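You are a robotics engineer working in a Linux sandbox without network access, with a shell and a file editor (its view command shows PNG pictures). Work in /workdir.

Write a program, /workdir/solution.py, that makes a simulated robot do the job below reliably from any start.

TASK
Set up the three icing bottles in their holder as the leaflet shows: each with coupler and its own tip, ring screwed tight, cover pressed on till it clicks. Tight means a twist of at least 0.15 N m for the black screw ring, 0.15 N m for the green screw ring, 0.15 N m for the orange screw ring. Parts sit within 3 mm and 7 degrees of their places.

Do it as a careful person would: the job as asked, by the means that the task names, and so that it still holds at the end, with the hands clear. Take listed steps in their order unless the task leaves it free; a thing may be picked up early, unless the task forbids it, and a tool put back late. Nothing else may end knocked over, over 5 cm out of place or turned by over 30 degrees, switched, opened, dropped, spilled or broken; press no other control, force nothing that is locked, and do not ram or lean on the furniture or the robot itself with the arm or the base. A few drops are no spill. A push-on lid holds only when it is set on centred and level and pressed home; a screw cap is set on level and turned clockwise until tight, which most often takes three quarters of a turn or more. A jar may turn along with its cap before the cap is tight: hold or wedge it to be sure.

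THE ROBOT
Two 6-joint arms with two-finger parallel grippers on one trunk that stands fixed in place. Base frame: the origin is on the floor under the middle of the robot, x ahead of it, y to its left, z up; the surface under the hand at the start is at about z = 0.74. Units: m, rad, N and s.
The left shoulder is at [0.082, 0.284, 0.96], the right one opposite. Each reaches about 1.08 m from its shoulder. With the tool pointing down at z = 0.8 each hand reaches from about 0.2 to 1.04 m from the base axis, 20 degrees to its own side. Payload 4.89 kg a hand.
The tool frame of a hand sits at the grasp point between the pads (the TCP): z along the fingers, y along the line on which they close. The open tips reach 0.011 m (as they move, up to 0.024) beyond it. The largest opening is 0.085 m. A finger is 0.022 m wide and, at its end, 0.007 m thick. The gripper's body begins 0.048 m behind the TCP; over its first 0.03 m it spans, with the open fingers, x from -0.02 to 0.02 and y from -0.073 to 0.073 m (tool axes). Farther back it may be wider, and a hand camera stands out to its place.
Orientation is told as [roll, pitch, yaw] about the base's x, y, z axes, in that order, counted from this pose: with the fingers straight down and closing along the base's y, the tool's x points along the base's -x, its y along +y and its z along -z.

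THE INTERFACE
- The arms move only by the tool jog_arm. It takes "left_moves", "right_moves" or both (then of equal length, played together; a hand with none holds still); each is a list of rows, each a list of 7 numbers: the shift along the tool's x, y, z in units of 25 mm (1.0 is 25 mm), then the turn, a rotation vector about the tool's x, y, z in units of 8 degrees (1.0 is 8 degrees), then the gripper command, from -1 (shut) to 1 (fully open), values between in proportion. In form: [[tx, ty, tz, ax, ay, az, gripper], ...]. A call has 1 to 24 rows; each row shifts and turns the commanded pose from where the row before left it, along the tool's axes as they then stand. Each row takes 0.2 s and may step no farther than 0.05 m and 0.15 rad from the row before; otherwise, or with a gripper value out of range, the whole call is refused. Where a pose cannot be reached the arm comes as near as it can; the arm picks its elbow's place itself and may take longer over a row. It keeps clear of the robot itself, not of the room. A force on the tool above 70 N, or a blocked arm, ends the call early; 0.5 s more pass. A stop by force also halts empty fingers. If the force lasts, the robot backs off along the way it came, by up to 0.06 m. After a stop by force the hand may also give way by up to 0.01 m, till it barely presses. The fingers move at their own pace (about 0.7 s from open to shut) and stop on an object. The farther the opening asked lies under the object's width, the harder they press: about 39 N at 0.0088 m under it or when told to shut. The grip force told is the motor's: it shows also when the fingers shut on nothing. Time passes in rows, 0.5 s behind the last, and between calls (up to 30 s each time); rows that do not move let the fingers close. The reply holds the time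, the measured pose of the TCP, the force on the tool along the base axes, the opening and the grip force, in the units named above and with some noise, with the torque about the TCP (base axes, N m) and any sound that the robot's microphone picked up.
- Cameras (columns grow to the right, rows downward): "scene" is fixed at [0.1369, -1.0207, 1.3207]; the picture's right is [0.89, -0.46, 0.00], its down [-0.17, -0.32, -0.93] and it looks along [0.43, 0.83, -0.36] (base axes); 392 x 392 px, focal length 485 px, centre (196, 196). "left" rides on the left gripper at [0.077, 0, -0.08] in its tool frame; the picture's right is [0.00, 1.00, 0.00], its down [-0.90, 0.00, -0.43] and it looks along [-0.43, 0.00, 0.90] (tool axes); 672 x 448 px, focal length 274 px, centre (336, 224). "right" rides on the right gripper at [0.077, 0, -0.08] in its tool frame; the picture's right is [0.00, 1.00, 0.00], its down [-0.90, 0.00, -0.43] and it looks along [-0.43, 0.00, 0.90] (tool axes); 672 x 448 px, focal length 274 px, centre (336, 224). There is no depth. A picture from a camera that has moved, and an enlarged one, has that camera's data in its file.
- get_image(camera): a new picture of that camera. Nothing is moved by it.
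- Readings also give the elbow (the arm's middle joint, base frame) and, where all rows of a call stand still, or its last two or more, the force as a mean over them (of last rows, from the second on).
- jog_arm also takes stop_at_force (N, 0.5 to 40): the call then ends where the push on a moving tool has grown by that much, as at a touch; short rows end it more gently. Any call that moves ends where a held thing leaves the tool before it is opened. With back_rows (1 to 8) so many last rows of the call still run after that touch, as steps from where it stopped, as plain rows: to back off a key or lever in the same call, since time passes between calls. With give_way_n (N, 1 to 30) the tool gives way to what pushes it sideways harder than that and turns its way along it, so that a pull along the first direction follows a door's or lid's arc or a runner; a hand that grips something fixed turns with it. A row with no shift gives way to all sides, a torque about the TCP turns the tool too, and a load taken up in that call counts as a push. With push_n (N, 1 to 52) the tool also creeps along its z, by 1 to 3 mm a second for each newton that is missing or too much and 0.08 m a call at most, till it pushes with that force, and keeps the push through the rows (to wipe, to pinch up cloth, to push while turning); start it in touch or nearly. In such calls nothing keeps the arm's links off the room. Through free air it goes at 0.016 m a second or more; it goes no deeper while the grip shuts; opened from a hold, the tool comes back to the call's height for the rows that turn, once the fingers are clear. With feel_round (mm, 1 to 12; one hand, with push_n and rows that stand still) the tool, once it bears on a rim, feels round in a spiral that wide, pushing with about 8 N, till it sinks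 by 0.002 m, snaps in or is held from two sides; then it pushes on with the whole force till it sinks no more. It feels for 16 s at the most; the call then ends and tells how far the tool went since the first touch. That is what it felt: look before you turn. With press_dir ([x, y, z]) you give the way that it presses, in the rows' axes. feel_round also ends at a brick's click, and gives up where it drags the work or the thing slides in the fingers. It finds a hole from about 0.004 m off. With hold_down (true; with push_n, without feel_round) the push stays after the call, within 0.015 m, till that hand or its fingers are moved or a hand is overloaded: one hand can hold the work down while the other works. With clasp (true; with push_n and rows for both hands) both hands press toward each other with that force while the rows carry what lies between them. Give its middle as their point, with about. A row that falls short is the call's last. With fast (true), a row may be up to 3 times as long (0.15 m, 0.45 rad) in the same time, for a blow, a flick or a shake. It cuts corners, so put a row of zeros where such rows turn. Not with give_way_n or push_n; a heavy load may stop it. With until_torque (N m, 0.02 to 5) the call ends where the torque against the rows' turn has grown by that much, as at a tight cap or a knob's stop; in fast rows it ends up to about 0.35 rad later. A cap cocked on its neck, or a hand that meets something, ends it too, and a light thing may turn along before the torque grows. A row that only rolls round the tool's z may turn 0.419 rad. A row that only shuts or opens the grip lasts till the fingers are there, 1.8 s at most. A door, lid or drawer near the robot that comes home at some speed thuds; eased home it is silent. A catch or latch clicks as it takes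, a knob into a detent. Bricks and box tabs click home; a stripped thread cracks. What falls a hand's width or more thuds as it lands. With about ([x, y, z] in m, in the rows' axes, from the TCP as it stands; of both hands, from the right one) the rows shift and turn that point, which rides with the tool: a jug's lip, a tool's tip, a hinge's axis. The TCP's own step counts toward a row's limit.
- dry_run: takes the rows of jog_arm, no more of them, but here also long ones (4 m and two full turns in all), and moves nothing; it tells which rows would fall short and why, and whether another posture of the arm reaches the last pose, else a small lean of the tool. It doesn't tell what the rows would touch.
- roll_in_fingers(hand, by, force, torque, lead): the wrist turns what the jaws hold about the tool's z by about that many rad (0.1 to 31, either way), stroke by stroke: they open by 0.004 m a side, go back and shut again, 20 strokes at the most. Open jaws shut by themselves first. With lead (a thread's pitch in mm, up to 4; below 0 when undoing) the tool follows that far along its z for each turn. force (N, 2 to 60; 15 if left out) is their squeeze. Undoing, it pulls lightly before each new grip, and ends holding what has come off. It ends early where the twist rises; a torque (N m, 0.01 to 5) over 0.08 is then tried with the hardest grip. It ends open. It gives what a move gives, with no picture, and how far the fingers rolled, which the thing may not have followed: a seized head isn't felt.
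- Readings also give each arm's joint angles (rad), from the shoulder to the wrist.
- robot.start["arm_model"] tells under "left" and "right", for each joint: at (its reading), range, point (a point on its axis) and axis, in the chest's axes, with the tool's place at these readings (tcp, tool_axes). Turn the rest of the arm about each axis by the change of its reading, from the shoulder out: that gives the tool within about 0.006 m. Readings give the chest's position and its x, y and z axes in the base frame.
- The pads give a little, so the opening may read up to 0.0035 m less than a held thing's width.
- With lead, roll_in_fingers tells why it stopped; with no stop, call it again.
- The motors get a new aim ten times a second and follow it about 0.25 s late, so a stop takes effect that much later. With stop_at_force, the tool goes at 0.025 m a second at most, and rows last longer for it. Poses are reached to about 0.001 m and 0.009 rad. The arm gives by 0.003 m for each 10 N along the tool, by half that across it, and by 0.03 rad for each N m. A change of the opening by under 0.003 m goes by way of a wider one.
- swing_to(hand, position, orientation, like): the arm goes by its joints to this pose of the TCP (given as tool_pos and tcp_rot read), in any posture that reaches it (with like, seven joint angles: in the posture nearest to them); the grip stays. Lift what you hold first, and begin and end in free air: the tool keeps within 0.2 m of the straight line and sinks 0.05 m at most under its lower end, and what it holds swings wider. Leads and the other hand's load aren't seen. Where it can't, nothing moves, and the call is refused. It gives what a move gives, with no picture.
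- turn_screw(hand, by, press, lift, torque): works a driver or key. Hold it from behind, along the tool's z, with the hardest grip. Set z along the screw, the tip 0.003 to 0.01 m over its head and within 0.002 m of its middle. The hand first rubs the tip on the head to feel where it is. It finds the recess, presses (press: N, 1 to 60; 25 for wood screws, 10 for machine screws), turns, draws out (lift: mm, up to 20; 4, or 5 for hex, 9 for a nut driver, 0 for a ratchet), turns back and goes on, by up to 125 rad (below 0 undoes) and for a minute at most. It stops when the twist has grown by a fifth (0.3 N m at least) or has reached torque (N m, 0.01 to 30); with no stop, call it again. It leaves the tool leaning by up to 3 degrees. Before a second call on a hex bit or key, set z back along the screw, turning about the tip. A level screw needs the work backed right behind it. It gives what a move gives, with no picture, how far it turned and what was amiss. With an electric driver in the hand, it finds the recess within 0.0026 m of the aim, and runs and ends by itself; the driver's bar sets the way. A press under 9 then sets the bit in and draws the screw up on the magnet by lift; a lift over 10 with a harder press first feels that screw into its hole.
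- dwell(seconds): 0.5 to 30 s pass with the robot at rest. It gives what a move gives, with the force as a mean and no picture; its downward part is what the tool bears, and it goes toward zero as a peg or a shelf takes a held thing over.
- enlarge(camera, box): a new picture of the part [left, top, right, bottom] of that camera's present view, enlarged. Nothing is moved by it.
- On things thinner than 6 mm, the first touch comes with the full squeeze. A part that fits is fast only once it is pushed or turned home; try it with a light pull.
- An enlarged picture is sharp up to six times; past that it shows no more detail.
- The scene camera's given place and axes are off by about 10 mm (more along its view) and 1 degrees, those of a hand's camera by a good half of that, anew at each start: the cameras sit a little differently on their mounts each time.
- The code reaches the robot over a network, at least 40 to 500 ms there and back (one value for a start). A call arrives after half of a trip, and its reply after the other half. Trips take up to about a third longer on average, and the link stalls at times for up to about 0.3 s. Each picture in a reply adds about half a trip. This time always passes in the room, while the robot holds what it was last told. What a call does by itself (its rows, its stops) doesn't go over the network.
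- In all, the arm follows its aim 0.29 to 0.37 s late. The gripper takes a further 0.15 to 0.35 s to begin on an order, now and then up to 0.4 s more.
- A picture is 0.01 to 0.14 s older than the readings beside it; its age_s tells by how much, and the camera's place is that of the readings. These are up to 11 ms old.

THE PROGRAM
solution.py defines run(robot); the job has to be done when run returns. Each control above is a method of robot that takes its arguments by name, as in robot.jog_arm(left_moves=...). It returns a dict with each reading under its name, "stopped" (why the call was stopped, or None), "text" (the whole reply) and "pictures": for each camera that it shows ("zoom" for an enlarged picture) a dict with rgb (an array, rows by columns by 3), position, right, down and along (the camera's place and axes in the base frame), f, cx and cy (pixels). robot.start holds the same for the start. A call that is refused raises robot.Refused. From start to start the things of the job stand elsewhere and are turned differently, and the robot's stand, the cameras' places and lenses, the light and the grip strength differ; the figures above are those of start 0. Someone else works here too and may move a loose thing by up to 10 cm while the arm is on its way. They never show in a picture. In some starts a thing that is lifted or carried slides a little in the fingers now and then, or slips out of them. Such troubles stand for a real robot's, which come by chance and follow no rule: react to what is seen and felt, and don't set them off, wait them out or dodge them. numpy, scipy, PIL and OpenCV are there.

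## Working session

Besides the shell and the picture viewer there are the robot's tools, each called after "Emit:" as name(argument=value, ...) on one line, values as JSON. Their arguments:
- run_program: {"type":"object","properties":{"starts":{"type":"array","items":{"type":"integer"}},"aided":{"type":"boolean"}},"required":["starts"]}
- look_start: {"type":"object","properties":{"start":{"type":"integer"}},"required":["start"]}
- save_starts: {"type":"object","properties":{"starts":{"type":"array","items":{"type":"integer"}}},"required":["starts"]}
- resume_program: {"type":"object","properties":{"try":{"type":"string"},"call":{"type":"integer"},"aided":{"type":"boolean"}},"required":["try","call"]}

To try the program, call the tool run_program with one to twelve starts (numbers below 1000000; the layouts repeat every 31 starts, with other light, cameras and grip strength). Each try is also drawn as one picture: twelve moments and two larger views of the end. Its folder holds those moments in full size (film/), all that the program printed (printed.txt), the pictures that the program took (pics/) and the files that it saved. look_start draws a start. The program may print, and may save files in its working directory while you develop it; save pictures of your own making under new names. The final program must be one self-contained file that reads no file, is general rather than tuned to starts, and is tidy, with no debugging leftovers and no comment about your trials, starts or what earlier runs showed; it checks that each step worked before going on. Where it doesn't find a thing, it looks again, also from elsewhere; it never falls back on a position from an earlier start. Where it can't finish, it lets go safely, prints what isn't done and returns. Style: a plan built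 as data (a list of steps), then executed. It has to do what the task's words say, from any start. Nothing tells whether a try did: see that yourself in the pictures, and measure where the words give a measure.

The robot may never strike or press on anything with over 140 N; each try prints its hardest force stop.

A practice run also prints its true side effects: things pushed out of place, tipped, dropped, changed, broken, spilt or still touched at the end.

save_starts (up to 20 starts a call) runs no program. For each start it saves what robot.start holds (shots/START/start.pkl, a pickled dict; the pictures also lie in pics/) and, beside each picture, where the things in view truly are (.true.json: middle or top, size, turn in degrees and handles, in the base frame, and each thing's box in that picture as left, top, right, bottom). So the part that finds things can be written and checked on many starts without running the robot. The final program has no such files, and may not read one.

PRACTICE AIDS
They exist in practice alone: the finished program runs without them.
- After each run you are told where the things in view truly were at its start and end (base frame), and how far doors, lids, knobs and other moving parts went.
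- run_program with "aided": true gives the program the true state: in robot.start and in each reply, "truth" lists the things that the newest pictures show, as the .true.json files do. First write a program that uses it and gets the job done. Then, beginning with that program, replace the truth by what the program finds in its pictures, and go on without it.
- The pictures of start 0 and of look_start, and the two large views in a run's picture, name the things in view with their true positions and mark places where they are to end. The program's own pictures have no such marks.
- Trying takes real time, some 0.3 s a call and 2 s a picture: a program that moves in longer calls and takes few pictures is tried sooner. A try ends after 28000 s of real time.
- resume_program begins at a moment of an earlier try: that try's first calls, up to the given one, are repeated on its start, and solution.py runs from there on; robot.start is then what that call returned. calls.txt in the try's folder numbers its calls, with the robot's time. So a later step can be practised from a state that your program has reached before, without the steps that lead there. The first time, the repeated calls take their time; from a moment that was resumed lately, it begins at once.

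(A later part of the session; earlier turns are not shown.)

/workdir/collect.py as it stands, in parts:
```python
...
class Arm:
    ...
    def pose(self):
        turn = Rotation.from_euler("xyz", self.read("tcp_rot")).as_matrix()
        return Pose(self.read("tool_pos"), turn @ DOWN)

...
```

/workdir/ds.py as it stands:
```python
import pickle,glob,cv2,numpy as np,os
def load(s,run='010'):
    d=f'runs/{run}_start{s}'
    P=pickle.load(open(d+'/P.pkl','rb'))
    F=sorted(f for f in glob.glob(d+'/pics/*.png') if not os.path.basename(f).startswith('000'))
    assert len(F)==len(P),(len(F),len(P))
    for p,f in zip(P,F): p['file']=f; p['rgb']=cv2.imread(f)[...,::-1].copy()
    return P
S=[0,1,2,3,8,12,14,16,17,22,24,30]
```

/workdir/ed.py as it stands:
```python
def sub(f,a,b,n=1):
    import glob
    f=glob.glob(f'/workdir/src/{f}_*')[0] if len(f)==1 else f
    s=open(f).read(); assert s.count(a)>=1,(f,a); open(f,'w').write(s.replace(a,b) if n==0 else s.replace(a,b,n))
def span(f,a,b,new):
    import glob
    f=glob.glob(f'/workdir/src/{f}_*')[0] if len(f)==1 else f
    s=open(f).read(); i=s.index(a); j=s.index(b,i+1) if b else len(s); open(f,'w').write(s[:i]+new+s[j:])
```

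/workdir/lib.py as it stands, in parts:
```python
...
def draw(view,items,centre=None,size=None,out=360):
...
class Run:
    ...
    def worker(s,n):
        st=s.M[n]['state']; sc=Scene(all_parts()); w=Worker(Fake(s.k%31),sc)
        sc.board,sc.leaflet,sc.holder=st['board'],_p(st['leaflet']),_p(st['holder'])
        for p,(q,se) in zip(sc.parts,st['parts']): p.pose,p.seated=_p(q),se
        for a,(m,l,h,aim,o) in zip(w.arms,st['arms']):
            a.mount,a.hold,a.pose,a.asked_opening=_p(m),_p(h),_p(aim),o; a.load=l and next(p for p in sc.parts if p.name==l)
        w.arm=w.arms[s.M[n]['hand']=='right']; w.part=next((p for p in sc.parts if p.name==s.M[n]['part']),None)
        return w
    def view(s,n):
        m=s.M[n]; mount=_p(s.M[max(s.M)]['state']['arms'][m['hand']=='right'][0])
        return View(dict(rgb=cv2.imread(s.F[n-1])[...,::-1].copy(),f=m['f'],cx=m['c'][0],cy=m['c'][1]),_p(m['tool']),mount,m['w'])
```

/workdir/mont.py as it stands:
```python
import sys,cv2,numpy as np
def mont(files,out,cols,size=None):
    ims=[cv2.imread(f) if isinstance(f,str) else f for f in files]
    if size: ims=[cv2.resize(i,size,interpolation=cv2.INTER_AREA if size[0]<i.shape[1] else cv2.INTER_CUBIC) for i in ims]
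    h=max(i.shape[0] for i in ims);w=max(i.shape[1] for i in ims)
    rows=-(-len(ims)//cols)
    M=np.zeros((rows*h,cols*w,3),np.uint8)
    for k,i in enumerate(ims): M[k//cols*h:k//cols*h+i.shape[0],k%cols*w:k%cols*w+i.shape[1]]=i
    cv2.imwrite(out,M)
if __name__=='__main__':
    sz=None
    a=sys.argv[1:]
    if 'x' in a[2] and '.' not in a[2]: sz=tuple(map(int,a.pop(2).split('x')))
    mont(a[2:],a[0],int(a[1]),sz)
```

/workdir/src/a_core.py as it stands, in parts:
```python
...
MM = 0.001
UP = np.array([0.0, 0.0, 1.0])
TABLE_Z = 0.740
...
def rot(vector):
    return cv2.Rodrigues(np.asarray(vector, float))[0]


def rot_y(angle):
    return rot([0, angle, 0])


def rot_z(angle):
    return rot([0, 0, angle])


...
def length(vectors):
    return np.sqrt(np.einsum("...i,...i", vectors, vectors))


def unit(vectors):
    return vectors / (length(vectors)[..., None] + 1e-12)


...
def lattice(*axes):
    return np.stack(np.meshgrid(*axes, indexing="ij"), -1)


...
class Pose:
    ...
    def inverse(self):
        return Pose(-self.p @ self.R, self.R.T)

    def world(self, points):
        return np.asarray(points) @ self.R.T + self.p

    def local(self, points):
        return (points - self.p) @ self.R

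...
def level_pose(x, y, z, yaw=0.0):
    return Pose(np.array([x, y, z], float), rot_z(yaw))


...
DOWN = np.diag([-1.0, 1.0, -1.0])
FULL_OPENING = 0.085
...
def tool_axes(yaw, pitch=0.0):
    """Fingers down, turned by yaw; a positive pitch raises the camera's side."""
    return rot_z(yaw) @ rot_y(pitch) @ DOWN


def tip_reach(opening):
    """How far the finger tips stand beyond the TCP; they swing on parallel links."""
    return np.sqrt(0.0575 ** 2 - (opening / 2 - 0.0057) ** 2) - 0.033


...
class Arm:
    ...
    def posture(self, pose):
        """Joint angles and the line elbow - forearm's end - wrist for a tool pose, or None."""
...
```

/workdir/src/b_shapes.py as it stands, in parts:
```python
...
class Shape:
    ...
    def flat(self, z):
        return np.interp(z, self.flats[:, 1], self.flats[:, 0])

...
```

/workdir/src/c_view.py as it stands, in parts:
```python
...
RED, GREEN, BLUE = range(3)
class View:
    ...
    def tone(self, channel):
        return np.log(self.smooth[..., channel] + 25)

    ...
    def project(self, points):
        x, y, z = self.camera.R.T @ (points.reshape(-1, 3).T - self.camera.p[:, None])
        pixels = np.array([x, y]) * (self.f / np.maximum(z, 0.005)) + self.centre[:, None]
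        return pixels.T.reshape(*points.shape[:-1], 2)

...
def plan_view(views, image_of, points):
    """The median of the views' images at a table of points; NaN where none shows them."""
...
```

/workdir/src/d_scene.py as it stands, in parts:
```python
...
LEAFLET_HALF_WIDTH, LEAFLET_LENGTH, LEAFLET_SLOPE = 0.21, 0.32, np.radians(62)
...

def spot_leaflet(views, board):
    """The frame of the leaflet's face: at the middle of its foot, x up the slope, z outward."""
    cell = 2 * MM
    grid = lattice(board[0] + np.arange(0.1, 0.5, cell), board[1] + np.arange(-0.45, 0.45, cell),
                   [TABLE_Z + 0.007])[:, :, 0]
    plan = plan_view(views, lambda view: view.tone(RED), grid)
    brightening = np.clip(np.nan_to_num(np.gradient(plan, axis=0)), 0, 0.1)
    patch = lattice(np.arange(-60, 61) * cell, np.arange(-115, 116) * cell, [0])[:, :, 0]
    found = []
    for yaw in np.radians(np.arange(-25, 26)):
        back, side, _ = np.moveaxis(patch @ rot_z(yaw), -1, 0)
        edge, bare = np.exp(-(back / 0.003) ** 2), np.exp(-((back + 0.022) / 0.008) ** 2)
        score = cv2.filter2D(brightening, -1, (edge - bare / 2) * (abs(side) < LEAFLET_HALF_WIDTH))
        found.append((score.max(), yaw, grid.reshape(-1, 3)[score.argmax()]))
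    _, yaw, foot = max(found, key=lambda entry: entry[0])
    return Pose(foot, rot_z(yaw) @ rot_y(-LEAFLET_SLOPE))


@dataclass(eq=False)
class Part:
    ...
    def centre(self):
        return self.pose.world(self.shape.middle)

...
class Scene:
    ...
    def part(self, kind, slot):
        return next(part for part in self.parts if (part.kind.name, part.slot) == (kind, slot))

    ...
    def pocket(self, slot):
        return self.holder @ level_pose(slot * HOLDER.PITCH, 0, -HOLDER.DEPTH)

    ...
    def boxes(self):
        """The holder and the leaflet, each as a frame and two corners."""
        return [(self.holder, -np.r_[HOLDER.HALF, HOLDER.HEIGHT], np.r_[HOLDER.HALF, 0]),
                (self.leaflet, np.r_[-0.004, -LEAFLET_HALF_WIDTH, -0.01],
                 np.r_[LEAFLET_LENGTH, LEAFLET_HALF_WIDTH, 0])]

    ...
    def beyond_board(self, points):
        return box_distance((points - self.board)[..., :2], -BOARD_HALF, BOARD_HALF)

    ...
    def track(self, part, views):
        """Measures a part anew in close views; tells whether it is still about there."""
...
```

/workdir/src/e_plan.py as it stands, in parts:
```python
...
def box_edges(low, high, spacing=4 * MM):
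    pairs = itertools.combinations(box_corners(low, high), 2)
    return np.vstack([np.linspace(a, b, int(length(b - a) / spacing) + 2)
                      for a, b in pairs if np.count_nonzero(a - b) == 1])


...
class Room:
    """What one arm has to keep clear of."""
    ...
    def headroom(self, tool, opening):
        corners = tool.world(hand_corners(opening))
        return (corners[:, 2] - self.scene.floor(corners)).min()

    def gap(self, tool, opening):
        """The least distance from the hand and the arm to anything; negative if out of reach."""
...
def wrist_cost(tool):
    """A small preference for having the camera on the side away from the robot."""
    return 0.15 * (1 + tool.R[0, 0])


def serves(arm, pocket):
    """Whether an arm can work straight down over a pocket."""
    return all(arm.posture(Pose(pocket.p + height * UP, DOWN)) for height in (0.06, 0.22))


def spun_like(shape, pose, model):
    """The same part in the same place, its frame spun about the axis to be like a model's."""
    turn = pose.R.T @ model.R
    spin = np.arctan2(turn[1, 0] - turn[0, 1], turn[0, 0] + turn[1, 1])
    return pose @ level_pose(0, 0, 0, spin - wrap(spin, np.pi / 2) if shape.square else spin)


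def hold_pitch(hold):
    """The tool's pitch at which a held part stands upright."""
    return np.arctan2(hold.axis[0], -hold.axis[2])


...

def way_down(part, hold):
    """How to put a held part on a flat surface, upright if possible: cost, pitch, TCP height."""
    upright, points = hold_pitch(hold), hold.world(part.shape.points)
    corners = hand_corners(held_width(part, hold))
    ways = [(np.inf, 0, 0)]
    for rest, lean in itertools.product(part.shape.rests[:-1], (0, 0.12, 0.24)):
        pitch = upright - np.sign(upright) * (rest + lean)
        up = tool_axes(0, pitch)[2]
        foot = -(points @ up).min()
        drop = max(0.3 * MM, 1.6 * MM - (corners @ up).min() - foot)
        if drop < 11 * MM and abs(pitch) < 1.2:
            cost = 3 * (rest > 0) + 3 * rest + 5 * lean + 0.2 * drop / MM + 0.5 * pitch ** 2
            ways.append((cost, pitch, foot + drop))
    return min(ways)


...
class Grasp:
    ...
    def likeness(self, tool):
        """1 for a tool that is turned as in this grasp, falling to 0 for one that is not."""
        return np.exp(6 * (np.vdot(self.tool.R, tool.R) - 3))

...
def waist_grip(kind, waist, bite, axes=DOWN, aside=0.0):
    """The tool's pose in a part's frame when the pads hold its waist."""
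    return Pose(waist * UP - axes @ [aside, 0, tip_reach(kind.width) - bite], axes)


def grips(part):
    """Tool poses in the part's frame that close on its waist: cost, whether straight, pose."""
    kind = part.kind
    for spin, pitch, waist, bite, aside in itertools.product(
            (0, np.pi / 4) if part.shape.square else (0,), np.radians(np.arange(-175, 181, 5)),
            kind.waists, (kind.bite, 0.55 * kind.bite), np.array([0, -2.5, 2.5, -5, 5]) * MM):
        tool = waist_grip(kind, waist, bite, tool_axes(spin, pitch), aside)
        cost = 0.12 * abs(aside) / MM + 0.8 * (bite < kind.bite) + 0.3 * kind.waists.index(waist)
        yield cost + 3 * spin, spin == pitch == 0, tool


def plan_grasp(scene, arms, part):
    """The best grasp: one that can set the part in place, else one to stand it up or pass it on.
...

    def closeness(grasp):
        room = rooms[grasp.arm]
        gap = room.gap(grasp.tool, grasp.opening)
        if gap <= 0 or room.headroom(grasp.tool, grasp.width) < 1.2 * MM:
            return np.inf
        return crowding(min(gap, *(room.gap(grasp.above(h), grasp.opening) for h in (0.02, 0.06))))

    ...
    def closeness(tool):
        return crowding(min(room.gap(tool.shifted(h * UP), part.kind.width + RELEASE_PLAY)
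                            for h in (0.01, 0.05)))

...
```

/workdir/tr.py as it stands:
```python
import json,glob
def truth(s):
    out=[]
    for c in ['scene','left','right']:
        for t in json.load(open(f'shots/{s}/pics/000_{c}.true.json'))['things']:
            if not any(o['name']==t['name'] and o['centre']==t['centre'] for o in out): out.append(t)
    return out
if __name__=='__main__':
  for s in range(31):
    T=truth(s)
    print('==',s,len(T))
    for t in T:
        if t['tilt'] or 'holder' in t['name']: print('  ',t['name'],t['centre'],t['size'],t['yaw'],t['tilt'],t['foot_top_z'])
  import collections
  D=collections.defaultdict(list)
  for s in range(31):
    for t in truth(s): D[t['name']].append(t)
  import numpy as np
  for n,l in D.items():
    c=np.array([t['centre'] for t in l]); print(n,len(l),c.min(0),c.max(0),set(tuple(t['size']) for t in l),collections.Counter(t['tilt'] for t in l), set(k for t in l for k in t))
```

```bash
cd /workdir && cat src/c_view.py; cat t_plan.py odd.py show.sh
```

```text
# ---------------------------------------------------------------- pictures and edge fitting

RED, GREEN, BLUE = range(3)


class View:
    """A picture of a hand's camera, placed by the tool's reading and the camera's mount.

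    Large derived images are kept for the latest few views only, to spare memory.
    """
    OPPONENTS = np.float32([[0.2, 0.2, 0.2], [1, -1, 0], [0.4, 0.4, -0.8]])
    LAMP_LIGHT = np.float32([0.15, 0, -0.14])
    DIRECTIONS = 8
    SKY = 9.0

    def __init__(self, picture, tool, mount, opening):
        self.rgb, self.f = picture["rgb"], picture["f"]
        self.centre = np.array([picture["cx"], picture["cy"]]) - 0.5
        self.tool, self.opening = tool, opening
        self.faint = 0.016 + 4 / self.f
        self.place(mount)

    @property
    @lru_cache(maxsize=4)
    def smooth(self):
        return cv2.GaussianBlur(self.rgb.astype(np.float32), (0, 0), 0.5 + self.f / 2500)

    def tone(self, channel):
        return np.log(self.smooth[..., channel] + 25)

    def place(self, mount, margin=1.5 * MM):
        """Sets the camera's pose; of all that hides the view, only the gripper stays marked."""
        self.mount, self.camera = mount, self.tool @ mount
        self.hidden_below = np.zeros(self.rgb.shape[:2], np.uint16)
        for low, high in gripper_boxes(self.opening):
            corners = box_corners(np.subtract(low, margin), np.add(high, margin))
            self.hide(self.hull(self.tool.world(corners)), self.SKY)
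        self.explained = self.hidden_below > 0

    def hull(self, points):
        """The pixels that a convex thing covers."""
        corners = cv2.convexHull(np.clip(self.project(points), -2e4, 2e4).round().astype(np.int32))
        return cv2.fillConvexPoly(np.zeros(self.rgb.shape[:2], np.uint8), corners, 1) > 0

    def hide(self, mask, height):
        self.hidden_below[mask] = np.maximum(self.hidden_below[mask], round(height / MM))

    def project(self, points):
        x, y, z = self.camera.R.T @ (points.reshape(-1, 3).T - self.camera.p[:, None])
        pixels = np.array([x, y]) * (self.f / np.maximum(z, 0.005)) + self.centre[:, None]
        return pixels.T.reshape(*points.shape[:-1], 2)

    def ground(self, height):
        """For each pixel, the point where its ray comes down to a height."""
        pixels = lattice(*map(np.arange, self.rgb.shape[:2]), [self.f])[:, :, 0, [1, 0, 2]]
        rays = (pixels - [*self.centre, 0]) @ self.camera.R.T
        return self.camera.p + rays * (self.camera.p[2] - height) / np.maximum(-rays[..., 2:], 1)

    @staticmethod
    def pick(image, pixels, how=cv2.INTER_LINEAR, outside=0):
        """The image's values at a table of pixels."""
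        return cv2.remap(image, pixels.astype(np.float32, order="C"), None, how, borderValue=outside)

    def shows(self, pixels, heights):
        return self.pick(self.hidden_below, pixels, cv2.INTER_NEAREST, self.SKY / MM) < heights / MM

    def read(self, image, points):
        """The image's values at a table of points; NaN where they are out of sight."""
        pixels = self.project(points)
        return np.where(self.shows(pixels, points[..., 2]), self.pick(image, pixels), np.nan)

    def scale(self, point):
        """Pixels per metre at a point."""
        return self.f / max(self.camera.local(point)[2], 0.02)

    @cached_property
    def paints(self):
        """For each colour of part, which pixels may have it, as packed bits."""
        red, green, blue = cv2.split(np.log(self.smooth + 8) - self.LAMP_LIGHT)
        redness, yellowness = red - green, green - blue
        light = np.maximum(red, green)
        light -= np.percentile(light, 85)
        masks = {"green": (redness < -0.08) & (yellowness > 0.15) & (light < -0.1),
                 "orange": (redness > 0.34 + 0.12 * yellowness) & (yellowness > 0.33),
                 "pink": (redness > yellowness + 0.15) & (yellowness < 0.36),
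                 "gold": (yellowness > np.maximum(0.45, 2 * redness + 0.15))
                 & (abs(redness - 0.22) < 0.28)}
        plain = (np.hypot(redness, yellowness) < 0.6) & ~np.any(list(masks.values()), 0)
        masks.update(black=plain & (light < -0.7), plain=plain & (light > -1), any=plain | True)
        return {name: np.packbits(mask, 1) for name, mask in masks.items()}

    def painted(self, paint):
        return np.unpackbits(self.paints[paint], 1, self.rgb.shape[1]).astype(np.float32)

    @cached_property
    def edges(self):
        """The indices of the pixels on edges, how clear the edges are, and their directions."""
        tones = np.log(self.smooth + 25) @ self.OPPONENTS.T
        dx, dy = (cv2.Scharr(tones, -1, *order, scale=1 / 16) for order in ((1, 0), (0, 1)))
        cosine, sine = (dx * dx - dy * dy).sum(-1), 2 * (dx * dy).sum(-1)
        power, angle = np.hypot(cosine, sine), np.arctan2(sine, cosine) / 2
        slopes = [(5000 * np.sqrt(power) * f(angle)).astype(np.int16) for f in (np.cos, np.sin)]
        clear = cv2.Canny(*slopes, 50, 90, L2gradient=True) * power / (power + self.faint ** 2)
        index = np.flatnonzero(clear)
        return index.astype(np.int32), clear.flat[index], angle.flat[index]

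    @property
    @lru_cache(maxsize=4)
    def edge_maps(self):
        """For each direction, how near a pixel is to a clear edge that runs so (0 to 255)."""
        index, clear, angle = self.edges
        width, maps = self.f / 200, []
        for way in np.arange(self.DIRECTIONS) * np.pi / self.DIRECTIONS:
            along = np.zeros(self.rgb.shape[:2], np.float32)
            along.flat[index] = clear * (abs(wrap(angle - way, np.pi)) < 0.42) * 2.6 * width
            maps.append(cv2.convertScaleAbs(cv2.GaussianBlur(along, (0, 0), width)))
        return np.array(maps)

    def clutter(self):
        """How much unexplained edges of crossing directions lie round each pixel."""
        strong = cv2.LUT(self.edge_maps * ~self.explained,
                         np.linspace(0, 1, 256, dtype=np.float32) ** 6)
        near = np.array([cv2.GaussianBlur(cv2.pyrDown(layer), (0, 0), 2.5) for layer in strong])
        return 9 * cv2.pyrUp(np.sqrt(np.multiply(*np.split(near, 2))).mean(0))

    def edge_support(self, shape, pose, shifts):
        """For each shift of a pose, the length of its edges that have edges near in the picture."""
        points, _, normals, share = self.edges_of(shape, pose, 100)
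        angle = np.arctan2(normals[:, 1], normals[:, 0])
        direction = np.round(angle * self.DIRECTIONS / np.pi) % self.DIRECTIONS
        pixels = self.project(points + shifts[:, None])
        shown = self.shows(pixels, points[:, 2])
        pixels[..., 1] += direction * len(self.rgb)
        near = self.pick(self.edge_maps.reshape(-1, self.rgb.shape[1]), pixels) / 255
        return share * ((near - 0.25) * shown).sum(1)

    def edges_of(self, shape, pose, count=200):
        """A shape's edge points, their pixels and normals in the picture, and their spacing."""
        points, tangents, share = shape.outline(pose.local(self.camera.p), count)
        pixels = self.project(pose.world(points))
        way = unit(self.project(pose.world(points + 0.1 * MM * tangents)) - pixels)
        return pose.world(points), pixels, way[:, ::-1] * [1, -1], share

    def match(self, shape, pose, reach):
        """Seeks the picture's edges across a shape's edges.

        Gives the points, the directions across them, how far off the edges lie (m),
        how clear they are (0 to 1) and the length that each point stands for.
        """
        points, pixels, normals, share = self.edges_of(shape, pose)
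        span = max(reach * self.scale(pose.world(shape.middle)), 1.2)
        steps = np.arange(-int(2 * span) - 8, int(2 * span) + 9) / 2
        lines = pixels[:, None] + steps[:, None] * normals[:, None]
        aside = normals[:, None, ::-1] * [0.7, -0.7]
        left, right = (self.pick(self.smooth, lines + s * aside, cv2.INTER_CUBIC) for s in (-1, 1))
        values = (left + right) / 2
        level = (values[:, 10:] + values[:, :-10]) / 2 + 25
        rise, skew = (values[:, 7:-3] - values[:, 3:-7]) / level, (left - right)[:, 5:-5] / level
        if shape.bright_inside:
            slope = rise[..., 2] * level[..., 2] / level[..., 2].mean(1, keepdims=True)
        else:
            slope = length(rise @ self.OPPONENTS.T) - length(skew @ self.OPPONENTS.T)
        slope = np.maximum(slope, 0)
        before, at, after, steps = slope[:, :-2], slope[:, 1:-1], slope[:, 2:], steps[6:-6]
        peaks = at * (at >= before) * (at > after)
        best = (np.arange(len(at)), (peaks * np.exp(-(steps / span) ** 2)).argmax(1))
        bend = np.maximum(2 * at[best] - before[best] - after[best], 1e-6)
        shift = steps[best[1]] + np.clip((after[best] - before[best]) / bend, -1, 1) / 4
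        clear = peaks[best] ** 2 / (peaks[best] ** 2 + self.faint ** 2)
        local = self.camera.local(points)
        across = np.c_[normals, -(normals * local[:, :2]).sum(1) / local[:, 2]]
        offsets = shift * local[:, 2] / self.f / length(across)
        ok = self.shows(lines[:, 4:-4:2], points[:, 2:]).all(1)
        return points[ok], unit(across[ok]) @ self.camera.R.T, offsets[ok], clear[ok], share


def motion_rows(points, across, frame):
    """How a small shift and turn of a frame, in its own axes, moves points across edges."""
    return np.c_[across @ frame.R, np.cross(points - frame.p, across) @ frame.R]


def nudge(twist):
    return Pose(twist[:3], rot(twist[3:]))


def robust_step(rows, offsets, weights, noise, slack, drift):
    """A least-squares step that ignores outliers; slack tells how far each value may drift."""
    stiffness = np.diag(1 / np.square(np.maximum(slack, 1e-7)))
    step = np.zeros(len(slack))
    for width in (3, 2, 1, 1):
        w = weights / (noise ** 2 + ((offsets - rows @ step) / width) ** 2)
        step = np.linalg.solve(rows.T @ (rows * w[:, None]) + stiffness,
                               rows.T @ (w * offsets) - stiffness @ drift)
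    return step


FREE = np.array([0.01, 0.01, 0.01, 0.3, 0.3, 0.3])
SLIDING = FREE * [1, 1, 0, 0, 0, 1]
GRIPPED = FREE * [0.02, 0.02, 0, 0, 0, 0]
SHIFTED = FREE * [1, 0.02, 0, 0.05, 1, 0.05]
SLIPPING = FREE * [1, 0.02, 1, 0.05, 1, 0.05]


def refine(shape, pose, views, slack, reach=3 * MM, axes=np.eye(3)):
    """Moves a pose, as far as slack allows along axes, until its edges lie on the pictures'."""
    drift = np.zeros(6)
    for reach in np.geomspace(reach, 0.45 * MM, 4 + int(reach / MM)):
        found = [view.match(shape, pose, reach)[:4] for view in views]
        points, across, offsets, clear = map(np.concatenate, zip(*found))
        frame = Pose(pose.world(shape.middle), axes)
        step = robust_step(motion_rows(points, across, frame), offsets, clear / 10,
                           reach / 4, slack, drift)
        drift += step
        pose = frame @ nudge(step) @ frame.inverse() @ pose
    return pose


def agreement(shape, pose, views):
    """The share of a shape's edges that the pictures confirm, and the edges' length in view."""
    hits = total = 0.0
    for view in views:
        tolerance = 0.25 * MM + 0.5 / view.scale(pose.world(shape.middle))
        _, _, offsets, clear, share = view.match(shape, pose, 1.5 * tolerance)
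        hits += share * (clear * np.exp(-0.5 * (offsets / tolerance) ** 2)).sum()
        total += share * len(clear)
    return hits / (total + 1e-9), total / max(len(views), 1)


def calibrate(views, holder):
    """The mount of one hand's camera and the holder's pose that fit all views of the holder.

    A last unknown takes up how far the lens's blur spreads white into dark.
    """
    mount, drift = CAMERA_MOUNT, np.zeros(13)
    slack = np.r_[SLIDING, 0.01, 0.01, 0.015, 0.02, 0.02, 0.02, 100]
    for reach in np.array([16, 14, 10, 8, 5, 3, 2, 1.5, 1.5]) * MM:
        rows, offsets, weights = [], [], []
        for view in views:
            view.place(mount, margin=reach / 2 + MM)
            points, across, offset, clear, _ = view.match(HOLDER, holder, reach)
            rows.append(np.c_[motion_rows(points, across, holder),
                              -motion_rows(points, across, view.camera),
                              view.camera.local(points)[:, 2] / view.f])
            offsets.append(offset)
            weights.append(clear)
        step = robust_step(*map(np.concatenate, (rows, offsets, weights)), reach / 6, slack, drift)
        drift += step
        holder, mount = holder @ nudge(step[:6]), mount @ nudge(step[6:12])
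    for view in views:
        view.place(mount)
    return mount, holder


def plan_view(views, image_of, points):
    """The median of the views' images at a table of points; NaN where none shows them."""
    layers = np.empty((len(views), *points.shape[:2]), np.float16)
    for layer, view in zip(layers, views):
        layer[:] = np.nan_to_num(view.read(image_of(view), points), nan=np.inf)
    layers.sort(0)
    count = np.isfinite(layers).sum(0, keepdims=True)
    middle = np.concatenate([np.maximum(count - 1, 0) // 2, count // 2])
    median = np.take_along_axis(layers, middle, 0).mean(0, dtype=np.float32)
    return np.where(count[0] > 0, median, np.nan)


def work_area(z, cell):
    return lattice(np.arange(0.3, 1.15, cell), np.arange(-0.7, 0.7, cell), [z])[:, :, 0]


def spot_holder(views):
    """The holder's rough pose: where a plan view looks most like its top."""
    cell = 4 * MM
    grid = work_area(BOARD_Z + HOLDER.HEIGHT, cell)
    plan = plan_view(views, lambda view: view.tone(BLUE), grid)
    plan = np.nan_to_num(plan, nan=np.nanmedian(plan))
    patch = lattice(*[np.arange(-40, 41) * cell] * 2, [0])[:, :, 0]
    found = []
    for yaw in np.radians(np.arange(0, 180, 3)):
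        contrasts = []
        for border in HOLDER.borders(patch @ rot_z(yaw))[:4]:
            white, dark = (abs(border - s * 0.009) < 0.007 for s in (1, -1))
            contrasts.append(cv2.filter2D(plan, -1, white / white.sum() - dark / dark.sum()))
        score = np.min(contrasts, 0) + np.mean(contrasts, 0)
        found.append((score.max(), yaw, grid.reshape(-1, 3)[score.argmax()]))
    _, yaw, centre = max(found, key=lambda entry: entry[0])
    return Pose(centre, rot_z(yaw))


def orient_holder(views, holder):
    """Turns the holder's frame so that its dots lie at -y: black at -x, orange at +x."""
    dots = np.array([[[k * HOLDER.PITCH, HOLDER.DOT_Y, 0] for k in (-1, 0, 1)]])
    poses = (holder, holder @ level_pose(0, 0, 0, np.pi))
    tones = plan_view(views, lambda view: view.tone(BLUE), np.vstack([p.world(dots) for p in poses]))
    return poses[np.nanmean(tones, 1).argmin()]
from lib import *
for s in map(int,sys.argv[1:]):
    sc=true_scene(s); r=Fake(s); arms=[Arm(r,n) for n in ('left','right')]
    sv=lambda:[''.join(a.name[0] for a in arms if serves(a,sc.pocket(k))) for k in (-1,0,1)]
    print('==',s,sv())
    if not all(sv()):
        g=plan_holder_grasp(sc,arms); a,tool,sh=g.arm,g.tool,plan_holder_shift(sc,arms); sc.holder=sc.holder.shifted(sh); print('  pull',a.name,tool.axis,sh*1e3,sv())
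    for kind in KINDS:
        for slot in (-1,0,1):
            p=sc.part(kind,slot)
            for k in range(4):
                t0=time.time(); g=plan_grasp(sc,arms,p)
                if not g: print('  NO GRASP',p.name); break
                a=g.arm; gap=Room(sc,a,p).gap(g.tool,g.opening); tilt=p.pose.tilt
                a.pose=parking(a.side); a.asked_opening=g.opening; r1=Room(sc,a).route(g.above(.06)); a.pose=g.above(.06)
                hold=g.tool.inverse()@p.pose; a.load,a.hold,p.pose=p,hold,None
                tool=plan_seating(sc,a,p,hold) if g.direct else plan_set_down(sc,a,[b for b in arms if serves(b,sc.pocket(slot))])
                if not tool: print('  NO PLACE',p.name,g.direct); a.load=None; break
                r2=Room(sc,a).route(tool.shifted(.05*UP)); p.pose=tool@hold; a.load=None
                if not g.direct or gap<.004 or not(r1 and r2) or tilt>.1: print(f'  {p.name[:14]:14} {a.name[0]} tilt {np.degrees(tilt):.0f} hold {np.degrees(hold_pitch(hold)):.0f} lean {180-np.degrees(g.tool.tilt):.0f} gap {gap*1e3:.1f} open {g.opening*1e3:.0f}',hold.world(UP*p.kind.waists[0])*1e3,'direct' if g.direct else f'-> tilt {np.degrees(p.pose.tilt):.0f} drop {(p.pose.world(p.shape.points)[:,2].min()-.752)*1e3:.1f}',r1 and len(r1),r2 and len(r2),f'{time.time()-t0:.0f}s')
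                if g.direct: break
                if p.pose.tilt<.5: p.pose=level_pose(*p.pose.p[:2],.752,p.pose.yaw)
            p.pose=sc.seat(p); p.seated=True
import sys,re,glob
# prints the lines of the logs that are out of the ordinary
for d in sorted(glob.glob(f'runs/{sys.argv[1]}*')):
    L=open(d+'/o.txt').read().splitlines(); print('==',d,L[-1][:40]); n=0; nd=0; last=''
    for l in L:
        w=l.split(); show=False
        if not w: continue
        if w[0]=='g': n=0; show='direct=False' in l and ('hold0' not in l and 'hold-0' not in l) and len(sys.argv)>2 or 'None' in l
        elif w[0]=='t':
            q=[float(x) for x in re.findall(r'(?<= )0\.\d\d(?= )|(?<=max)0\.\d\d',l.split('[')[0])]
            if w[3] in('track','still','held'): show=not q or max(q)<.65 or 'False' in l
            if w[3]=='held':
                n+=1; m=re.search(r'd\[([^]]*)\]',l); show|=n>1 or not m or max(abs(float(x)) for x in m[1].split())>.8
            if w[3]=='holder': v=re.findall(r'\[([^]]*)\]',l); show=float(v[0].split()[0])<.75 or max(abs(float(x)) for x in v[1].split())>1.2
            if w[3]=='cal': show=float(w[-2][1:])<.75
            if w[3]=='find': show='None' in l or int(w[4])<20
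        elif w[0]=='!': show=not re.search('snap $|rose to the torque',l)
        elif w[0]=='-': show='push_n' in l and "n': 4" not in l
        elif w[0] not in '.#':
            show=not l.startswith('All three') and not (l.startswith('Not done') and nd); nd+=l.startswith('Not done')
        if show: print(re.sub(r" M\[[^]]*\]|'|jog_arm |; the commanded.*| \d+s(?= )",'',l)[:170])
#!/bin/bash
# show.sh run from to [all]
awk -v a="$2" -v b="$3" '{if(match($2,/^c[0-9]+$/)) c=substr($2,2)+0; if(c>=a&&c<=b)print}' runs/$1/o.txt | ( [ -n "$4" ] && cat || grep -v '^\.' ) | sed "s/jog_arm //; s/stop_at_force/saf/; s/'//g" | cut -c1-${W:-200}
```

```bash
cd /workdir && cat > t_leaf2.py <<'E'
from lib import *
cell=2*MM
D=pickle.load(open('/tmp/leaf.pkl','rb'))
patch = lattice(np.arange(-60, 61) * cell, np.arange(-115, 116) * cell, [0])[:, :, 0]
def spot(plan,grid,board,w,clip):
    g=np.clip(np.nan_to_num(np.gradient(plan, axis=0)),-clip,clip)*(grid[...,0]>board[0]+.175); found=[]
    ok=abs(grid[...,1]-board[1])<.22
    for yaw in np.radians(np.arange(-24, 26,2)):
        back, side, _ = np.moveaxis(patch @ rot_z(yaw), -1, 0)
        score = cv2.filter2D(g, -1, np.exp(-(back / w) ** 2) * (abs(side) < LEAFLET_HALF_WIDTH),borderType=cv2.BORDER_CONSTANT)*ok
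        found.append((score.max(), yaw, grid.reshape(-1, 3)[score.argmax()]))
    return max(found, key=lambda entry: entry[0])[2]
for w in (.007,.010):
    for clip in (.05,.07,.1,.15):
        E=[np.array([(spot(d[k][0],d[1],d[2],w,clip)-d[3])[:2]*1e3 for d in D]) for k in (4,5)]
        print(w,clip,*[np.percentile(abs(e),[50,90,100],axis=0).T.round().ravel() for e in E],[[(D[i][0],e[i].round()) for i in np.flatnonzero(abs(e).max(1)>20)] for e in E])
E
python t_leaf2.py
```

```text
0.007 0.05 [ 4.  4.  8.  4.  8. 70.] [  4.   8.  14.   6.  11. 174.] [[(29, array([ 6., 70.]))], [(61, array([-14., 174.])), (24, array([-12.,  90.]))]]
0.007 0.07 [ 2.  4.  6.  4. 10. 78.] [  2.   8.  14.   6.  16. 174.] [[(29, array([ 6., 78.]))], [(61, array([-14., 174.])), (39, array([  0., -32.])), (24, array([-12.,  86.]))]]
0.007 0.1 [ 2.  2.  6.  2.  9. 64.] [  2.   8.  66.   6.  29. 172.] [[(29, array([ 4., 64.]))], [(33, array([-66., 168.])), (61, array([-16., 172.])), (39, array([  0., -46.])), (24, array([-14.,  92.]))]]
0.007 0.15 [ 2.  2.  4.  2.  8. 10.] [  2.   8.  66.   6.  47. 172.] [[], [(33, array([-66., 166.])), (61, array([-16., 172.])), (40, array([ -2., -40.])), (39, array([  0., -54.])), (24, array([-14.,  90.]))]]
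0.01 0.05 [  6.   8.  22.   4.  13. 130.] [  4.  10.  64.   6.  17. 180.] [[(6, array([-22., 130.])), (29, array([10., 68.]))], [(33, array([-64., 180.])), (23, array([  8., -20.])), (61, array([-12., 174.])), (24, array([-10., 102.]))]]
0.01 0.07 [ 6.  6.  8.  4. 10. 68.] [  4.   9.  64.   6.  17. 180.] [[(29, array([ 8., 68.]))], [(33, array([-64., 180.])), (61, array([-12., 174.])), (24, array([-12.,  92.]))]]
0.01 0.1 [ 4.  6.  6.  4.  9. 66.] [  4.   8.  64.   6.  12. 180.] [[(29, array([ 6., 66.]))], [(33, array([-64., 180.])), (61, array([-16., 172.])), (24, array([-12.,  90.]))]]
0.01 0.15 [ 4.  4.  6.  4.  8. 66.] [  2.   8.  64.   6.  12. 180.] [[(29, array([ 6., 66.]))], [(33, array([-64., 180.])), (61, array([-16., 172.])), (24, array([-12.,  86.]))]]
```

```bash
cd /workdir && cat > t_26.py <<'E'
from lib import *
R=Run('019_start26'); w=R.worker(167); sc=w.scene; p=sc.part('cover',-1)
print(p.pose.p,np.degrees(p.pose.tilt),p.pose.axis,sc.board,sc.beyond_board(p.centre), sc.leaflet.p)
V=[R.view(k) for k in (165,166)]
print(sc.track(p,V),p.pose.p*1e3,np.degrees(p.pose.tilt),p.pose.axis)
cv2.imwrite('v/a.png',np.hstack([draw(v,[(p.shape,p.pose)],p.centre,.045,450) for v in V]))
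t0=time.time(); g=plan_grasp(sc,w.arms,p); print(g and (g.tool.p,g.tool.axis), time.time()-t0)
a=w.arms[1]
for lean in (0,.1,.2,.3,.4,.5,.6):
    print(lean,bool(a.posture(Pose(p.centre,rot_y(-lean)@DOWN))))
print([t for t in truth(26) if 'cover' in t['name']])
E
python t_26.py
```

```text
[ 0.89 -0.36  0.76] 107.99999999991985 [-0.84 -0.44 -0.31] [ 0.63 -0.09  0.75] 0.08237300023995756 [ 0.87 -0.13  0.75]
True [ 891.16 -362.63  761.58] 105.85812401969652 [-0.84 -0.46 -0.27]
None 5.192469120025635
0 True
0.1 True
0.2 True
0.3 True
0.4 True
0.5 True
0.6 True
[{'name': 'black tip cover', 'centre': [0.878, -0.371, 0.754], 'size': [0.031, 0.031, 0.035], 'yaw': -74.0, 'tilt': 108, 'foot_top_z': [0.728, 0.78], 'box': [333, 211, 344, 225]}, {'name': 'green tip cover', 'centre': [0.723, -0.195, 0.769], 'size': [0.031, 0.031, 0.035], 'yaw': -98.0, 'tilt': 0, 'foot_top_z': [0.752, 0.787], 'box': [253, 203, 264, 217]}, {'name': 'orange tip cover', 'centre': [0.469, -0.279, 0.769], 'size': [0.031, 0.031, 0.035], 'yaw': 165.0, 'tilt': 0, 'foot_top_z': [0.752, 0.787], 'box': [212, 247, 224, 263]}]
```

```bash
cd /workdir && cat > t_26b.py <<'E'
from lib import *
R=Run('019_start26'); w=R.worker(167); sc=w.scene; p=sc.part('cover',-1)
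print(sc.leaflet.p*1e3,np.degrees(np.arctan2(sc.leaflet.R[1,0],sc.leaflet.R[0,0])))
n=min(n for n in R.M if R.M[n]['part'])
V=[R.view(k) for k in range(1,n)]
V=sorted(V,key=lambda v:length(v.camera.p-p.centre))[:4]
ims=[]
for v in V:
    im=draw(v,[(p.shape,p.pose)])
    f,lo,hi=sc.boxes()[1]
    for u in v.project(f.world(box_edges(lo,hi))): cv2.circle(im,tuple(int(x) for x in np.clip(u,-9999,9999)),1,(0,0,255),-1)
    ims.append(im)
cv2.imwrite('v/a.png',np.vstack([np.hstack(ims[:2]),np.hstack(ims[2:])]))
E
python t_26b.py
```

```text
[ 866. -132.  747.] -6.999999999999999
```

View /workdir/v/a.png

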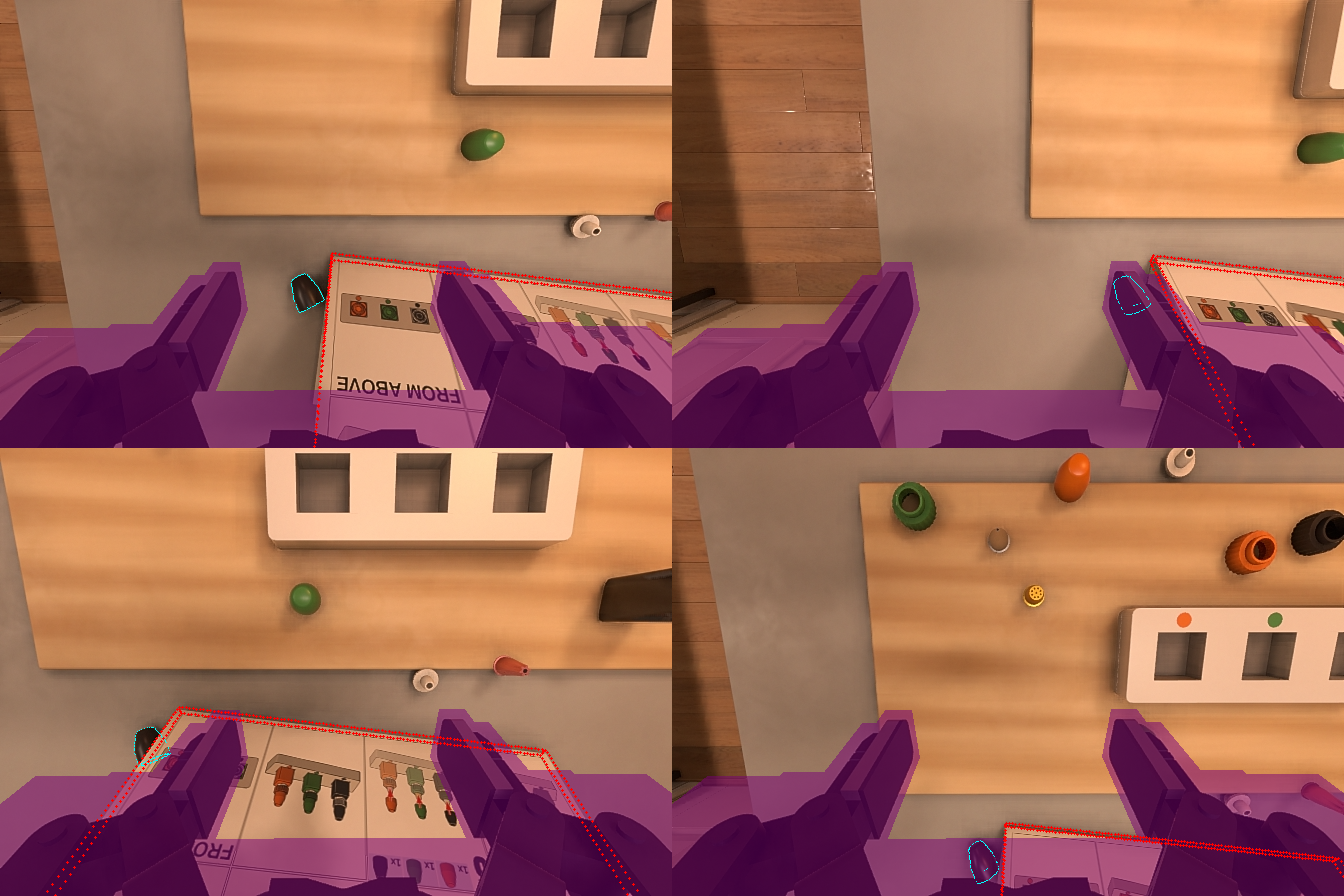

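```bash
cd /workdir && cat > e_.py <<'E'
from ed import *
span('d','def spot_leaflet','@dataclass(eq=False)','''def spot_leaflet(views, board):
    """The frame of the leaflet's face: at the middle of its foot, x up the slope, z outward."""
    cell = 2 * MM
    grid = lattice(board[0] + np.arange(0.176, 0.5, cell), board[1] + np.arange(-0.45, 0.45, cell),
                   [TABLE_Z + 0.007])[:, :, 0]
    plan = plan_view(views, lambda view: view.tone(RED), grid)
    brightening = np.clip(np.nan_to_num(np.gradient(plan, axis=0)), -0.15, 0.15)
    patch = lattice(np.arange(-60, 61) * cell, np.arange(-115, 116) * cell, [0])[:, :, 0]
    found = []
    for yaw in np.radians(np.arange(-25, 26)):
        back, side, _ = np.moveaxis(patch @ rot_z(yaw), -1, 0)
        edge = np.exp(-(back / 0.007) ** 2) * (abs(side) < LEAFLET_HALF_WIDTH)
        score = cv2.filter2D(brightening, -1, edge, borderType=cv2.BORDER_CONSTANT)
        found.append((score.max(), yaw, grid.reshape(-1, 3)[score.argmax()]))
    _, yaw, foot = max(found, key=lambda entry: entry[0])
    return Pose(foot, rot_z(yaw) @ rot_y(-LEAFLET_SLOPE))


''')
span('e','def hold_pitch','def way_down','''def end_on(hold):
    """Whether the pads are on a part's two ends rather than on its sides."""
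    return abs(hold.axis[1]) > 0.7


def hold_pitch(hold):
    """The tool's pitch at which a held part stands upright, if it can."""
    return 0.0 if end_on(hold) else np.arctan2(hold.axis[0], -hold.axis[2])


def centred(part, hold):
    """A part's pose in the tool frame once the pads have closed on it and squared it up."""
    squared, spot = (([0, 1, 0], part.shape.middle) if end_on(hold)
                     else ([1, 0, 1], part.kind.waists[0] * UP))
    axes = rot(np.cross(hold.axis, unit(hold.axis * squared))) @ hold.R
    return Pose(hold.world(spot) * [1, 0, 1] - axes @ spot, axes)


def held_width(part, hold):
    """The gap between the pads; a square part is wider across its corners."""
    extra = 2 * part.shape.flat(0) * (abs(unit(hold.R[1, :2])).sum() - 1)
    return round(part.shape.height if end_on(hold) else part.kind.width + extra, 4)


''')
span('e','def grips(part)','    def closeness(grasp)','''def side_grips(part):
    """Ways to close on a part's waist: cost, cost of putting it down, if straight, tool pose."""
    kind, shape, axis = part.kind, part.shape, part.pose.axis
    model = rot_z(np.arctan2(axis[1], axis[0])) @ rot_y(part.pose.tilt)
    pose = spun_like(shape, part.pose, Pose(0 * UP, model if abs(axis[2]) < 0.995 else np.eye(3)))
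    frames = [pose @ level_pose(0, 0, 0, spin)
              for spin in np.radians(np.arange(0, 360, 90 if shape.square else 15))]
    frames = [frame for frame in frames if abs(frame.R[2, 1]) < (0.75 if shape.square else 0.3)]
    for spin, pitch, waist, bite, aside in itertools.product(
            (0, np.pi / 4) if shape.square else (0,), np.radians(np.arange(-175, 181, 5)),
            kind.waists, (kind.bite, 0.55 * kind.bite), np.array([0, -2.5, 2.5, -5, 5]) * MM):
        grip = waist_grip(kind, waist, bite, tool_axes(spin, pitch), aside)
        cost = 0.12 * abs(aside) / MM + 0.8 * (bite < kind.bite) + 0.3 * kind.waists.index(waist)
        detour = 4 + way_down(part, grip.inverse())[0]
        for frame in frames:
            yield cost + 3 * spin, detour, spin == pitch == 0, frame @ grip


def end_grips(part):
    """The same for the two ends of a small lying part, a last resort to get it into the open."""
    (x, y, z), shape = part.pose.axis, part.shape
    if abs(z) > 0.6 or shape.height > FULL_OPENING:
        return
    middle = np.r_[part.centre[:2], part.pose.world(shape.points)[:, 2].min() + shape.bounds[1][0]]
    for side, pitch, bite in itertools.product((-1, 1), np.radians(np.arange(-60, 61, 5)),
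                                               np.arange(3, 15) * MM):
        axes = tool_axes(np.arctan2(y, x) + side * np.pi / 2, pitch)
        tool = Pose(middle - (tip_reach(shape.height) - bite) * axes[:, 2], axes)
        yield 6 - 0.3 * bite / MM, 14, False, tool


def plan_grasp(scene, arms, part):
    """The best grasp: one that can set the part in place, else one to stand it up or pass it on.

    Grasps like those that were tried before count as worse.
    """
    rooms = {arm: Room(scene, arm, without=part) for arm in arms}
    serving = [arm for arm in arms if serves(arm, scene.pocket(part.slot))]
    points, options = part.pose.world(part.shape.points), []
    for cost, detour, straight, tool in itertools.chain(side_grips(part), end_grips(part)):
        if tool.axis[2] > -0.4:
            continue
        width = held_width(part, tool.inverse() @ part.pose)
        widest = round(2 * abs((points - tool.p) @ tool.R[:, 1]).max(), 3)
        cost += wrist_cost(tool) + 1 + tool.axis[2] + abs(tool.R[2, 1])
        for arm, (play, tight) in itertools.product(arms, ((0.016, 0), (0.007, 0.8))):
            direct = straight and arm in serving
            across = 1.5 * max(0, 0.1 - arm.side * tool.p[1])
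            stale = sum(2 * old.likeness(tool) for old in part.grasps if old.arm is arm)
            options.append((cost + tight + across + stale + (0 if direct else detour),
                            Grasp(arm, tool, width, widest + play, direct)))

''')
E
python e_.py && python t_26.py && time python t_plan.py 26 2>&1 | tail -20
```

```text
[ 0.89 -0.36  0.76] 107.99999999991985 [-0.84 -0.44 -0.31] [ 0.63 -0.09  0.75] 0.08237300023995756 [ 0.87 -0.13  0.75]
True [ 891.16 -362.63  761.58] 105.85812401969652 [-0.84 -0.46 -0.27]
None 5.167339086532593
0 True
0.1 True
0.2 True
0.3 True
0.4 True
0.5 True
0.6 True
[{'name': 'black tip cover', 'centre': [0.878, -0.371, 0.754], 'size': [0.031, 0.031, 0.035], 'yaw': -74.0, 'tilt': 108, 'foot_top_z': [0.728, 0.78], 'box': [333, 211, 344, 225]}, {'name': 'green tip cover', 'centre': [0.723, -0.195, 0.769], 'size': [0.031, 0.031, 0.035], 'yaw': -98.0, 'tilt': 0, 'foot_top_z': [0.752, 0.787], 'box': [253, 203, 264, 217]}, {'name': 'orange tip cover', 'centre': [0.469, -0.279, 0.769], 'size': [0.031, 0.031, 0.035], 'yaw': 165.0, 'tilt': 0, 'foot_top_z': [0.752, 0.787], 'box': [212, 247, 224, 263]}]
Traceback (most recent call last):
  File "/workdir/t_plan.py", line 3, in <module>
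    sc=true_scene(s); r=Fake(s); arms=[Arm(r,n) for n in ('left','right')]
  File "/workdir/lib.py", line 47, in true_scene
    sc=scene_of(s); F=pickle.load(open('odd.pkl','rb')); T=truth(s)[1:]
  File "/workdir/lib.py", line 40, in scene_of
    sc=Scene(all_parts()); f=f'/tmp/scene{s}.pkl'; sc.holder=mounts(s)['holder']
                                                             ~~~~~~^^^
  File "/workdir/lib.py", line 10, in mounts
    def mounts(s): return {h:Pose(*v) for h,v in pickle.load(open('mounts.pkl','rb'))[s].items()}
                                                 ~~~~~~~~~~~~~~~~~~~~~~~~~~~~~~~~~~~~^^^
KeyError: 26
real	0m0.334s
user	0m0.291s
sys	0m0.045s
```

```bash
cd /workdir && cat > t_26.py <<'E'
from lib import *
R=Run('019_start26'); w=R.worker(167); sc=w.scene; p=sc.part('cover',-1)
V=[R.view(k) for k in (165,166)]
print(sc.track(p,V),p.pose.p*1e3,np.degrees(p.pose.tilt),p.pose.axis)
cv2.imwrite('v/a.png',np.hstack([draw(v,[(p.shape,p.pose)],p.centre,.045,450) for v in V]))
a=w.arms[1]; room=Room(sc,a,p)
print('part in leaflet frame y', sc.leaflet.local(p.pose.world(p.shape.points))[:,1].max()*1e3, p.pose.axis@sc.leaflet.R[:,1])
for c,d,s,tool in list(end_grips(p))[::12]:
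    print(tool.axis,tool.R[:,0],bool(a.posture(tool)),round(room.headroom(tool,.047)*1e3,1),round(room.gap(tool,.047)*1e3,1))
E
python t_26.py
```

```text
True [ 891.16 -362.63  761.58] 105.85812401969652 [-0.84 -0.46 -0.27]
part in leaflet frame y -213.34308128462257 -0.5603986573046468
[-0.41  0.76 -0.5 ] [ 0.24 -0.44 -0.87] False -18.0 -1000.0
[-0.39  0.72 -0.57] [ 0.27 -0.5  -0.82] False -5.8 -1000.0
[-0.37  0.67 -0.64] [ 0.31 -0.56 -0.77] False 6.7 -1000.0
[-0.34  0.62 -0.71] [ 0.34 -0.62 -0.71] False 9.5 -1000.0
[-0.31  0.56 -0.77] [ 0.37 -0.67 -0.64] True 10.2 0.2
[-0.27  0.5  -0.82] [ 0.39 -0.72 -0.57] True 10.8 -1.5
[-0.24  0.44 -0.87] [ 0.41 -0.76 -0.5 ] True 11.6 -4.8
[-0.2   0.37 -0.91] [ 0.43 -0.8  -0.42] True 12.4 -8.0
[-0.16  0.3  -0.94] [ 0.45 -0.82 -0.34] True 13.2 -11.3
[-0.12  0.23 -0.97] [ 0.46 -0.85 -0.26] True 14.1 -16.9
[-0.08  0.15 -0.98] [ 0.47 -0.86 -0.17] True 15.0 -22.7
[-0.04  0.08 -1.  ] [ 0.48 -0.87 -0.09] True 15.9 -28.4
[ 0.  0. -1.] [ 0.48 -0.88  0.  ] True 16.9 -34.0
[ 0.04 -0.08 -1.  ] [ 0.48 -0.87  0.09] True 15.9 -33.3
[ 0.08 -0.15 -0.98] [ 0.47 -0.86  0.17] True 15.0 -31.1
[ 0.12 -0.23 -0.97] [ 0.46 -0.85  0.26] True 14.1 -32.0
[ 0.16 -0.3  -0.94] [ 0.45 -0.82  0.34] True 13.2 -34.4
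[ 0.2  -0.37 -0.91] [ 0.43 -0.8   0.42] True 12.4 -36.5
[ 0.24 -0.44 -0.87] [ 0.41 -0.76  0.5 ] True 11.6 -38.5
[ 0.27 -0.5  -0.82] [ 0.39 -0.72  0.57] True 10.8 -39.1
[ 0.31 -0.56 -0.77] [ 0.37 -0.67  0.64] True 10.2 -39.9
[ 0.34 -0.62 -0.71] [ 0.34 -0.62  0.71] True 9.5 -40.9
[ 0.37 -0.67 -0.64] [ 0.31 -0.56  0.77] True 9.0 -42.1
[ 0.39 -0.72 -0.57] [ 0.27 -0.5   0.82] True 8.5 -43.5
[ 0.41 -0.76 -0.5 ] [ 0.24 -0.44  0.87] True 8.1 -44.8
[ 0.41 -0.76 -0.5 ] [-0.24  0.44 -0.87] True -30.0 -1000.0
[ 0.39 -0.72 -0.57] [-0.27  0.5  -0.82] True -17.8 -1000.0
[ 0.37 -0.67 -0.64] [-0.31  0.56 -0.77] True -5.3 -1000.0
[ 0.34 -0.62 -0.71] [-0.34  0.62 -0.71] True 7.2 -40.9
[ 0.31 -0.56 -0.77] [-0.37  0.67 -0.64] True 10.2 -39.9
[ 0.27 -0.5  -0.82] [-0.39  0.72 -0.57] True 10.8 -39.1
[ 0.24 -0.44 -0.87] [-0.41  0.76 -0.5 ] True 11.6 -38.5
[ 0.2  -0.37 -0.91] [-0.43  0.8  -0.42] True 12.4 -36.5
[ 0.16 -0.3  -0.94] [-0.45  0.82 -0.34] True 13.2 -34.4
[ 0.12 -0.23 -0.97] [-0.46  0.85 -0.26] True 14.1 -32.0
[ 0.08 -0.15 -0.98] [-0.47  0.86 -0.17] True 15.0 -31.1
[ 0.04 -0.08 -1.  ] [-0.48  0.87 -0.09] True 15.9 -33.3
[ 0.  0. -1.] [-0.48  0.88  0.  ] True 16.9 -34.0
[-0.04  0.08 -1.  ] [-0.48  0.87  0.09] True 15.9 -28.4
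[-0.08  0.15 -0.98] [-0.47  0.86  0.17] True 15.0 -22.7
[-0.12  0.23 -0.97] [-0.46  0.85  0.26] True 14.1 -16.9
[-0.16  0.3  -0.94] [-0.45  0.82  0.34] True 13.2 -11.3
[-0.2   0.37 -0.91] [-0.43  0.8   0.42] True 12.4 -8.0
[-0.24  0.44 -0.87] [-0.41  0.76  0.5 ] True 11.6 -4.8
[-0.27  0.5  -0.82] [-0.39  0.72  0.57] True 10.8 -1.5
[-0.31  0.56 -0.77] [-0.37  0.67  0.64] True 10.2 0.2
[-0.34  0.62 -0.71] [-0.34  0.62  0.71] False 9.5 -1000.0
[-0.37  0.67 -0.64] [-0.31  0.56  0.77] False 9.0 -1000.0
[-0.39  0.72 -0.57] [-0.27  0.5   0.82] False 8.5 -1000.0
[-0.41  0.76 -0.5 ] [-0.24  0.44  0.87] False 8.1 -1000.0
```

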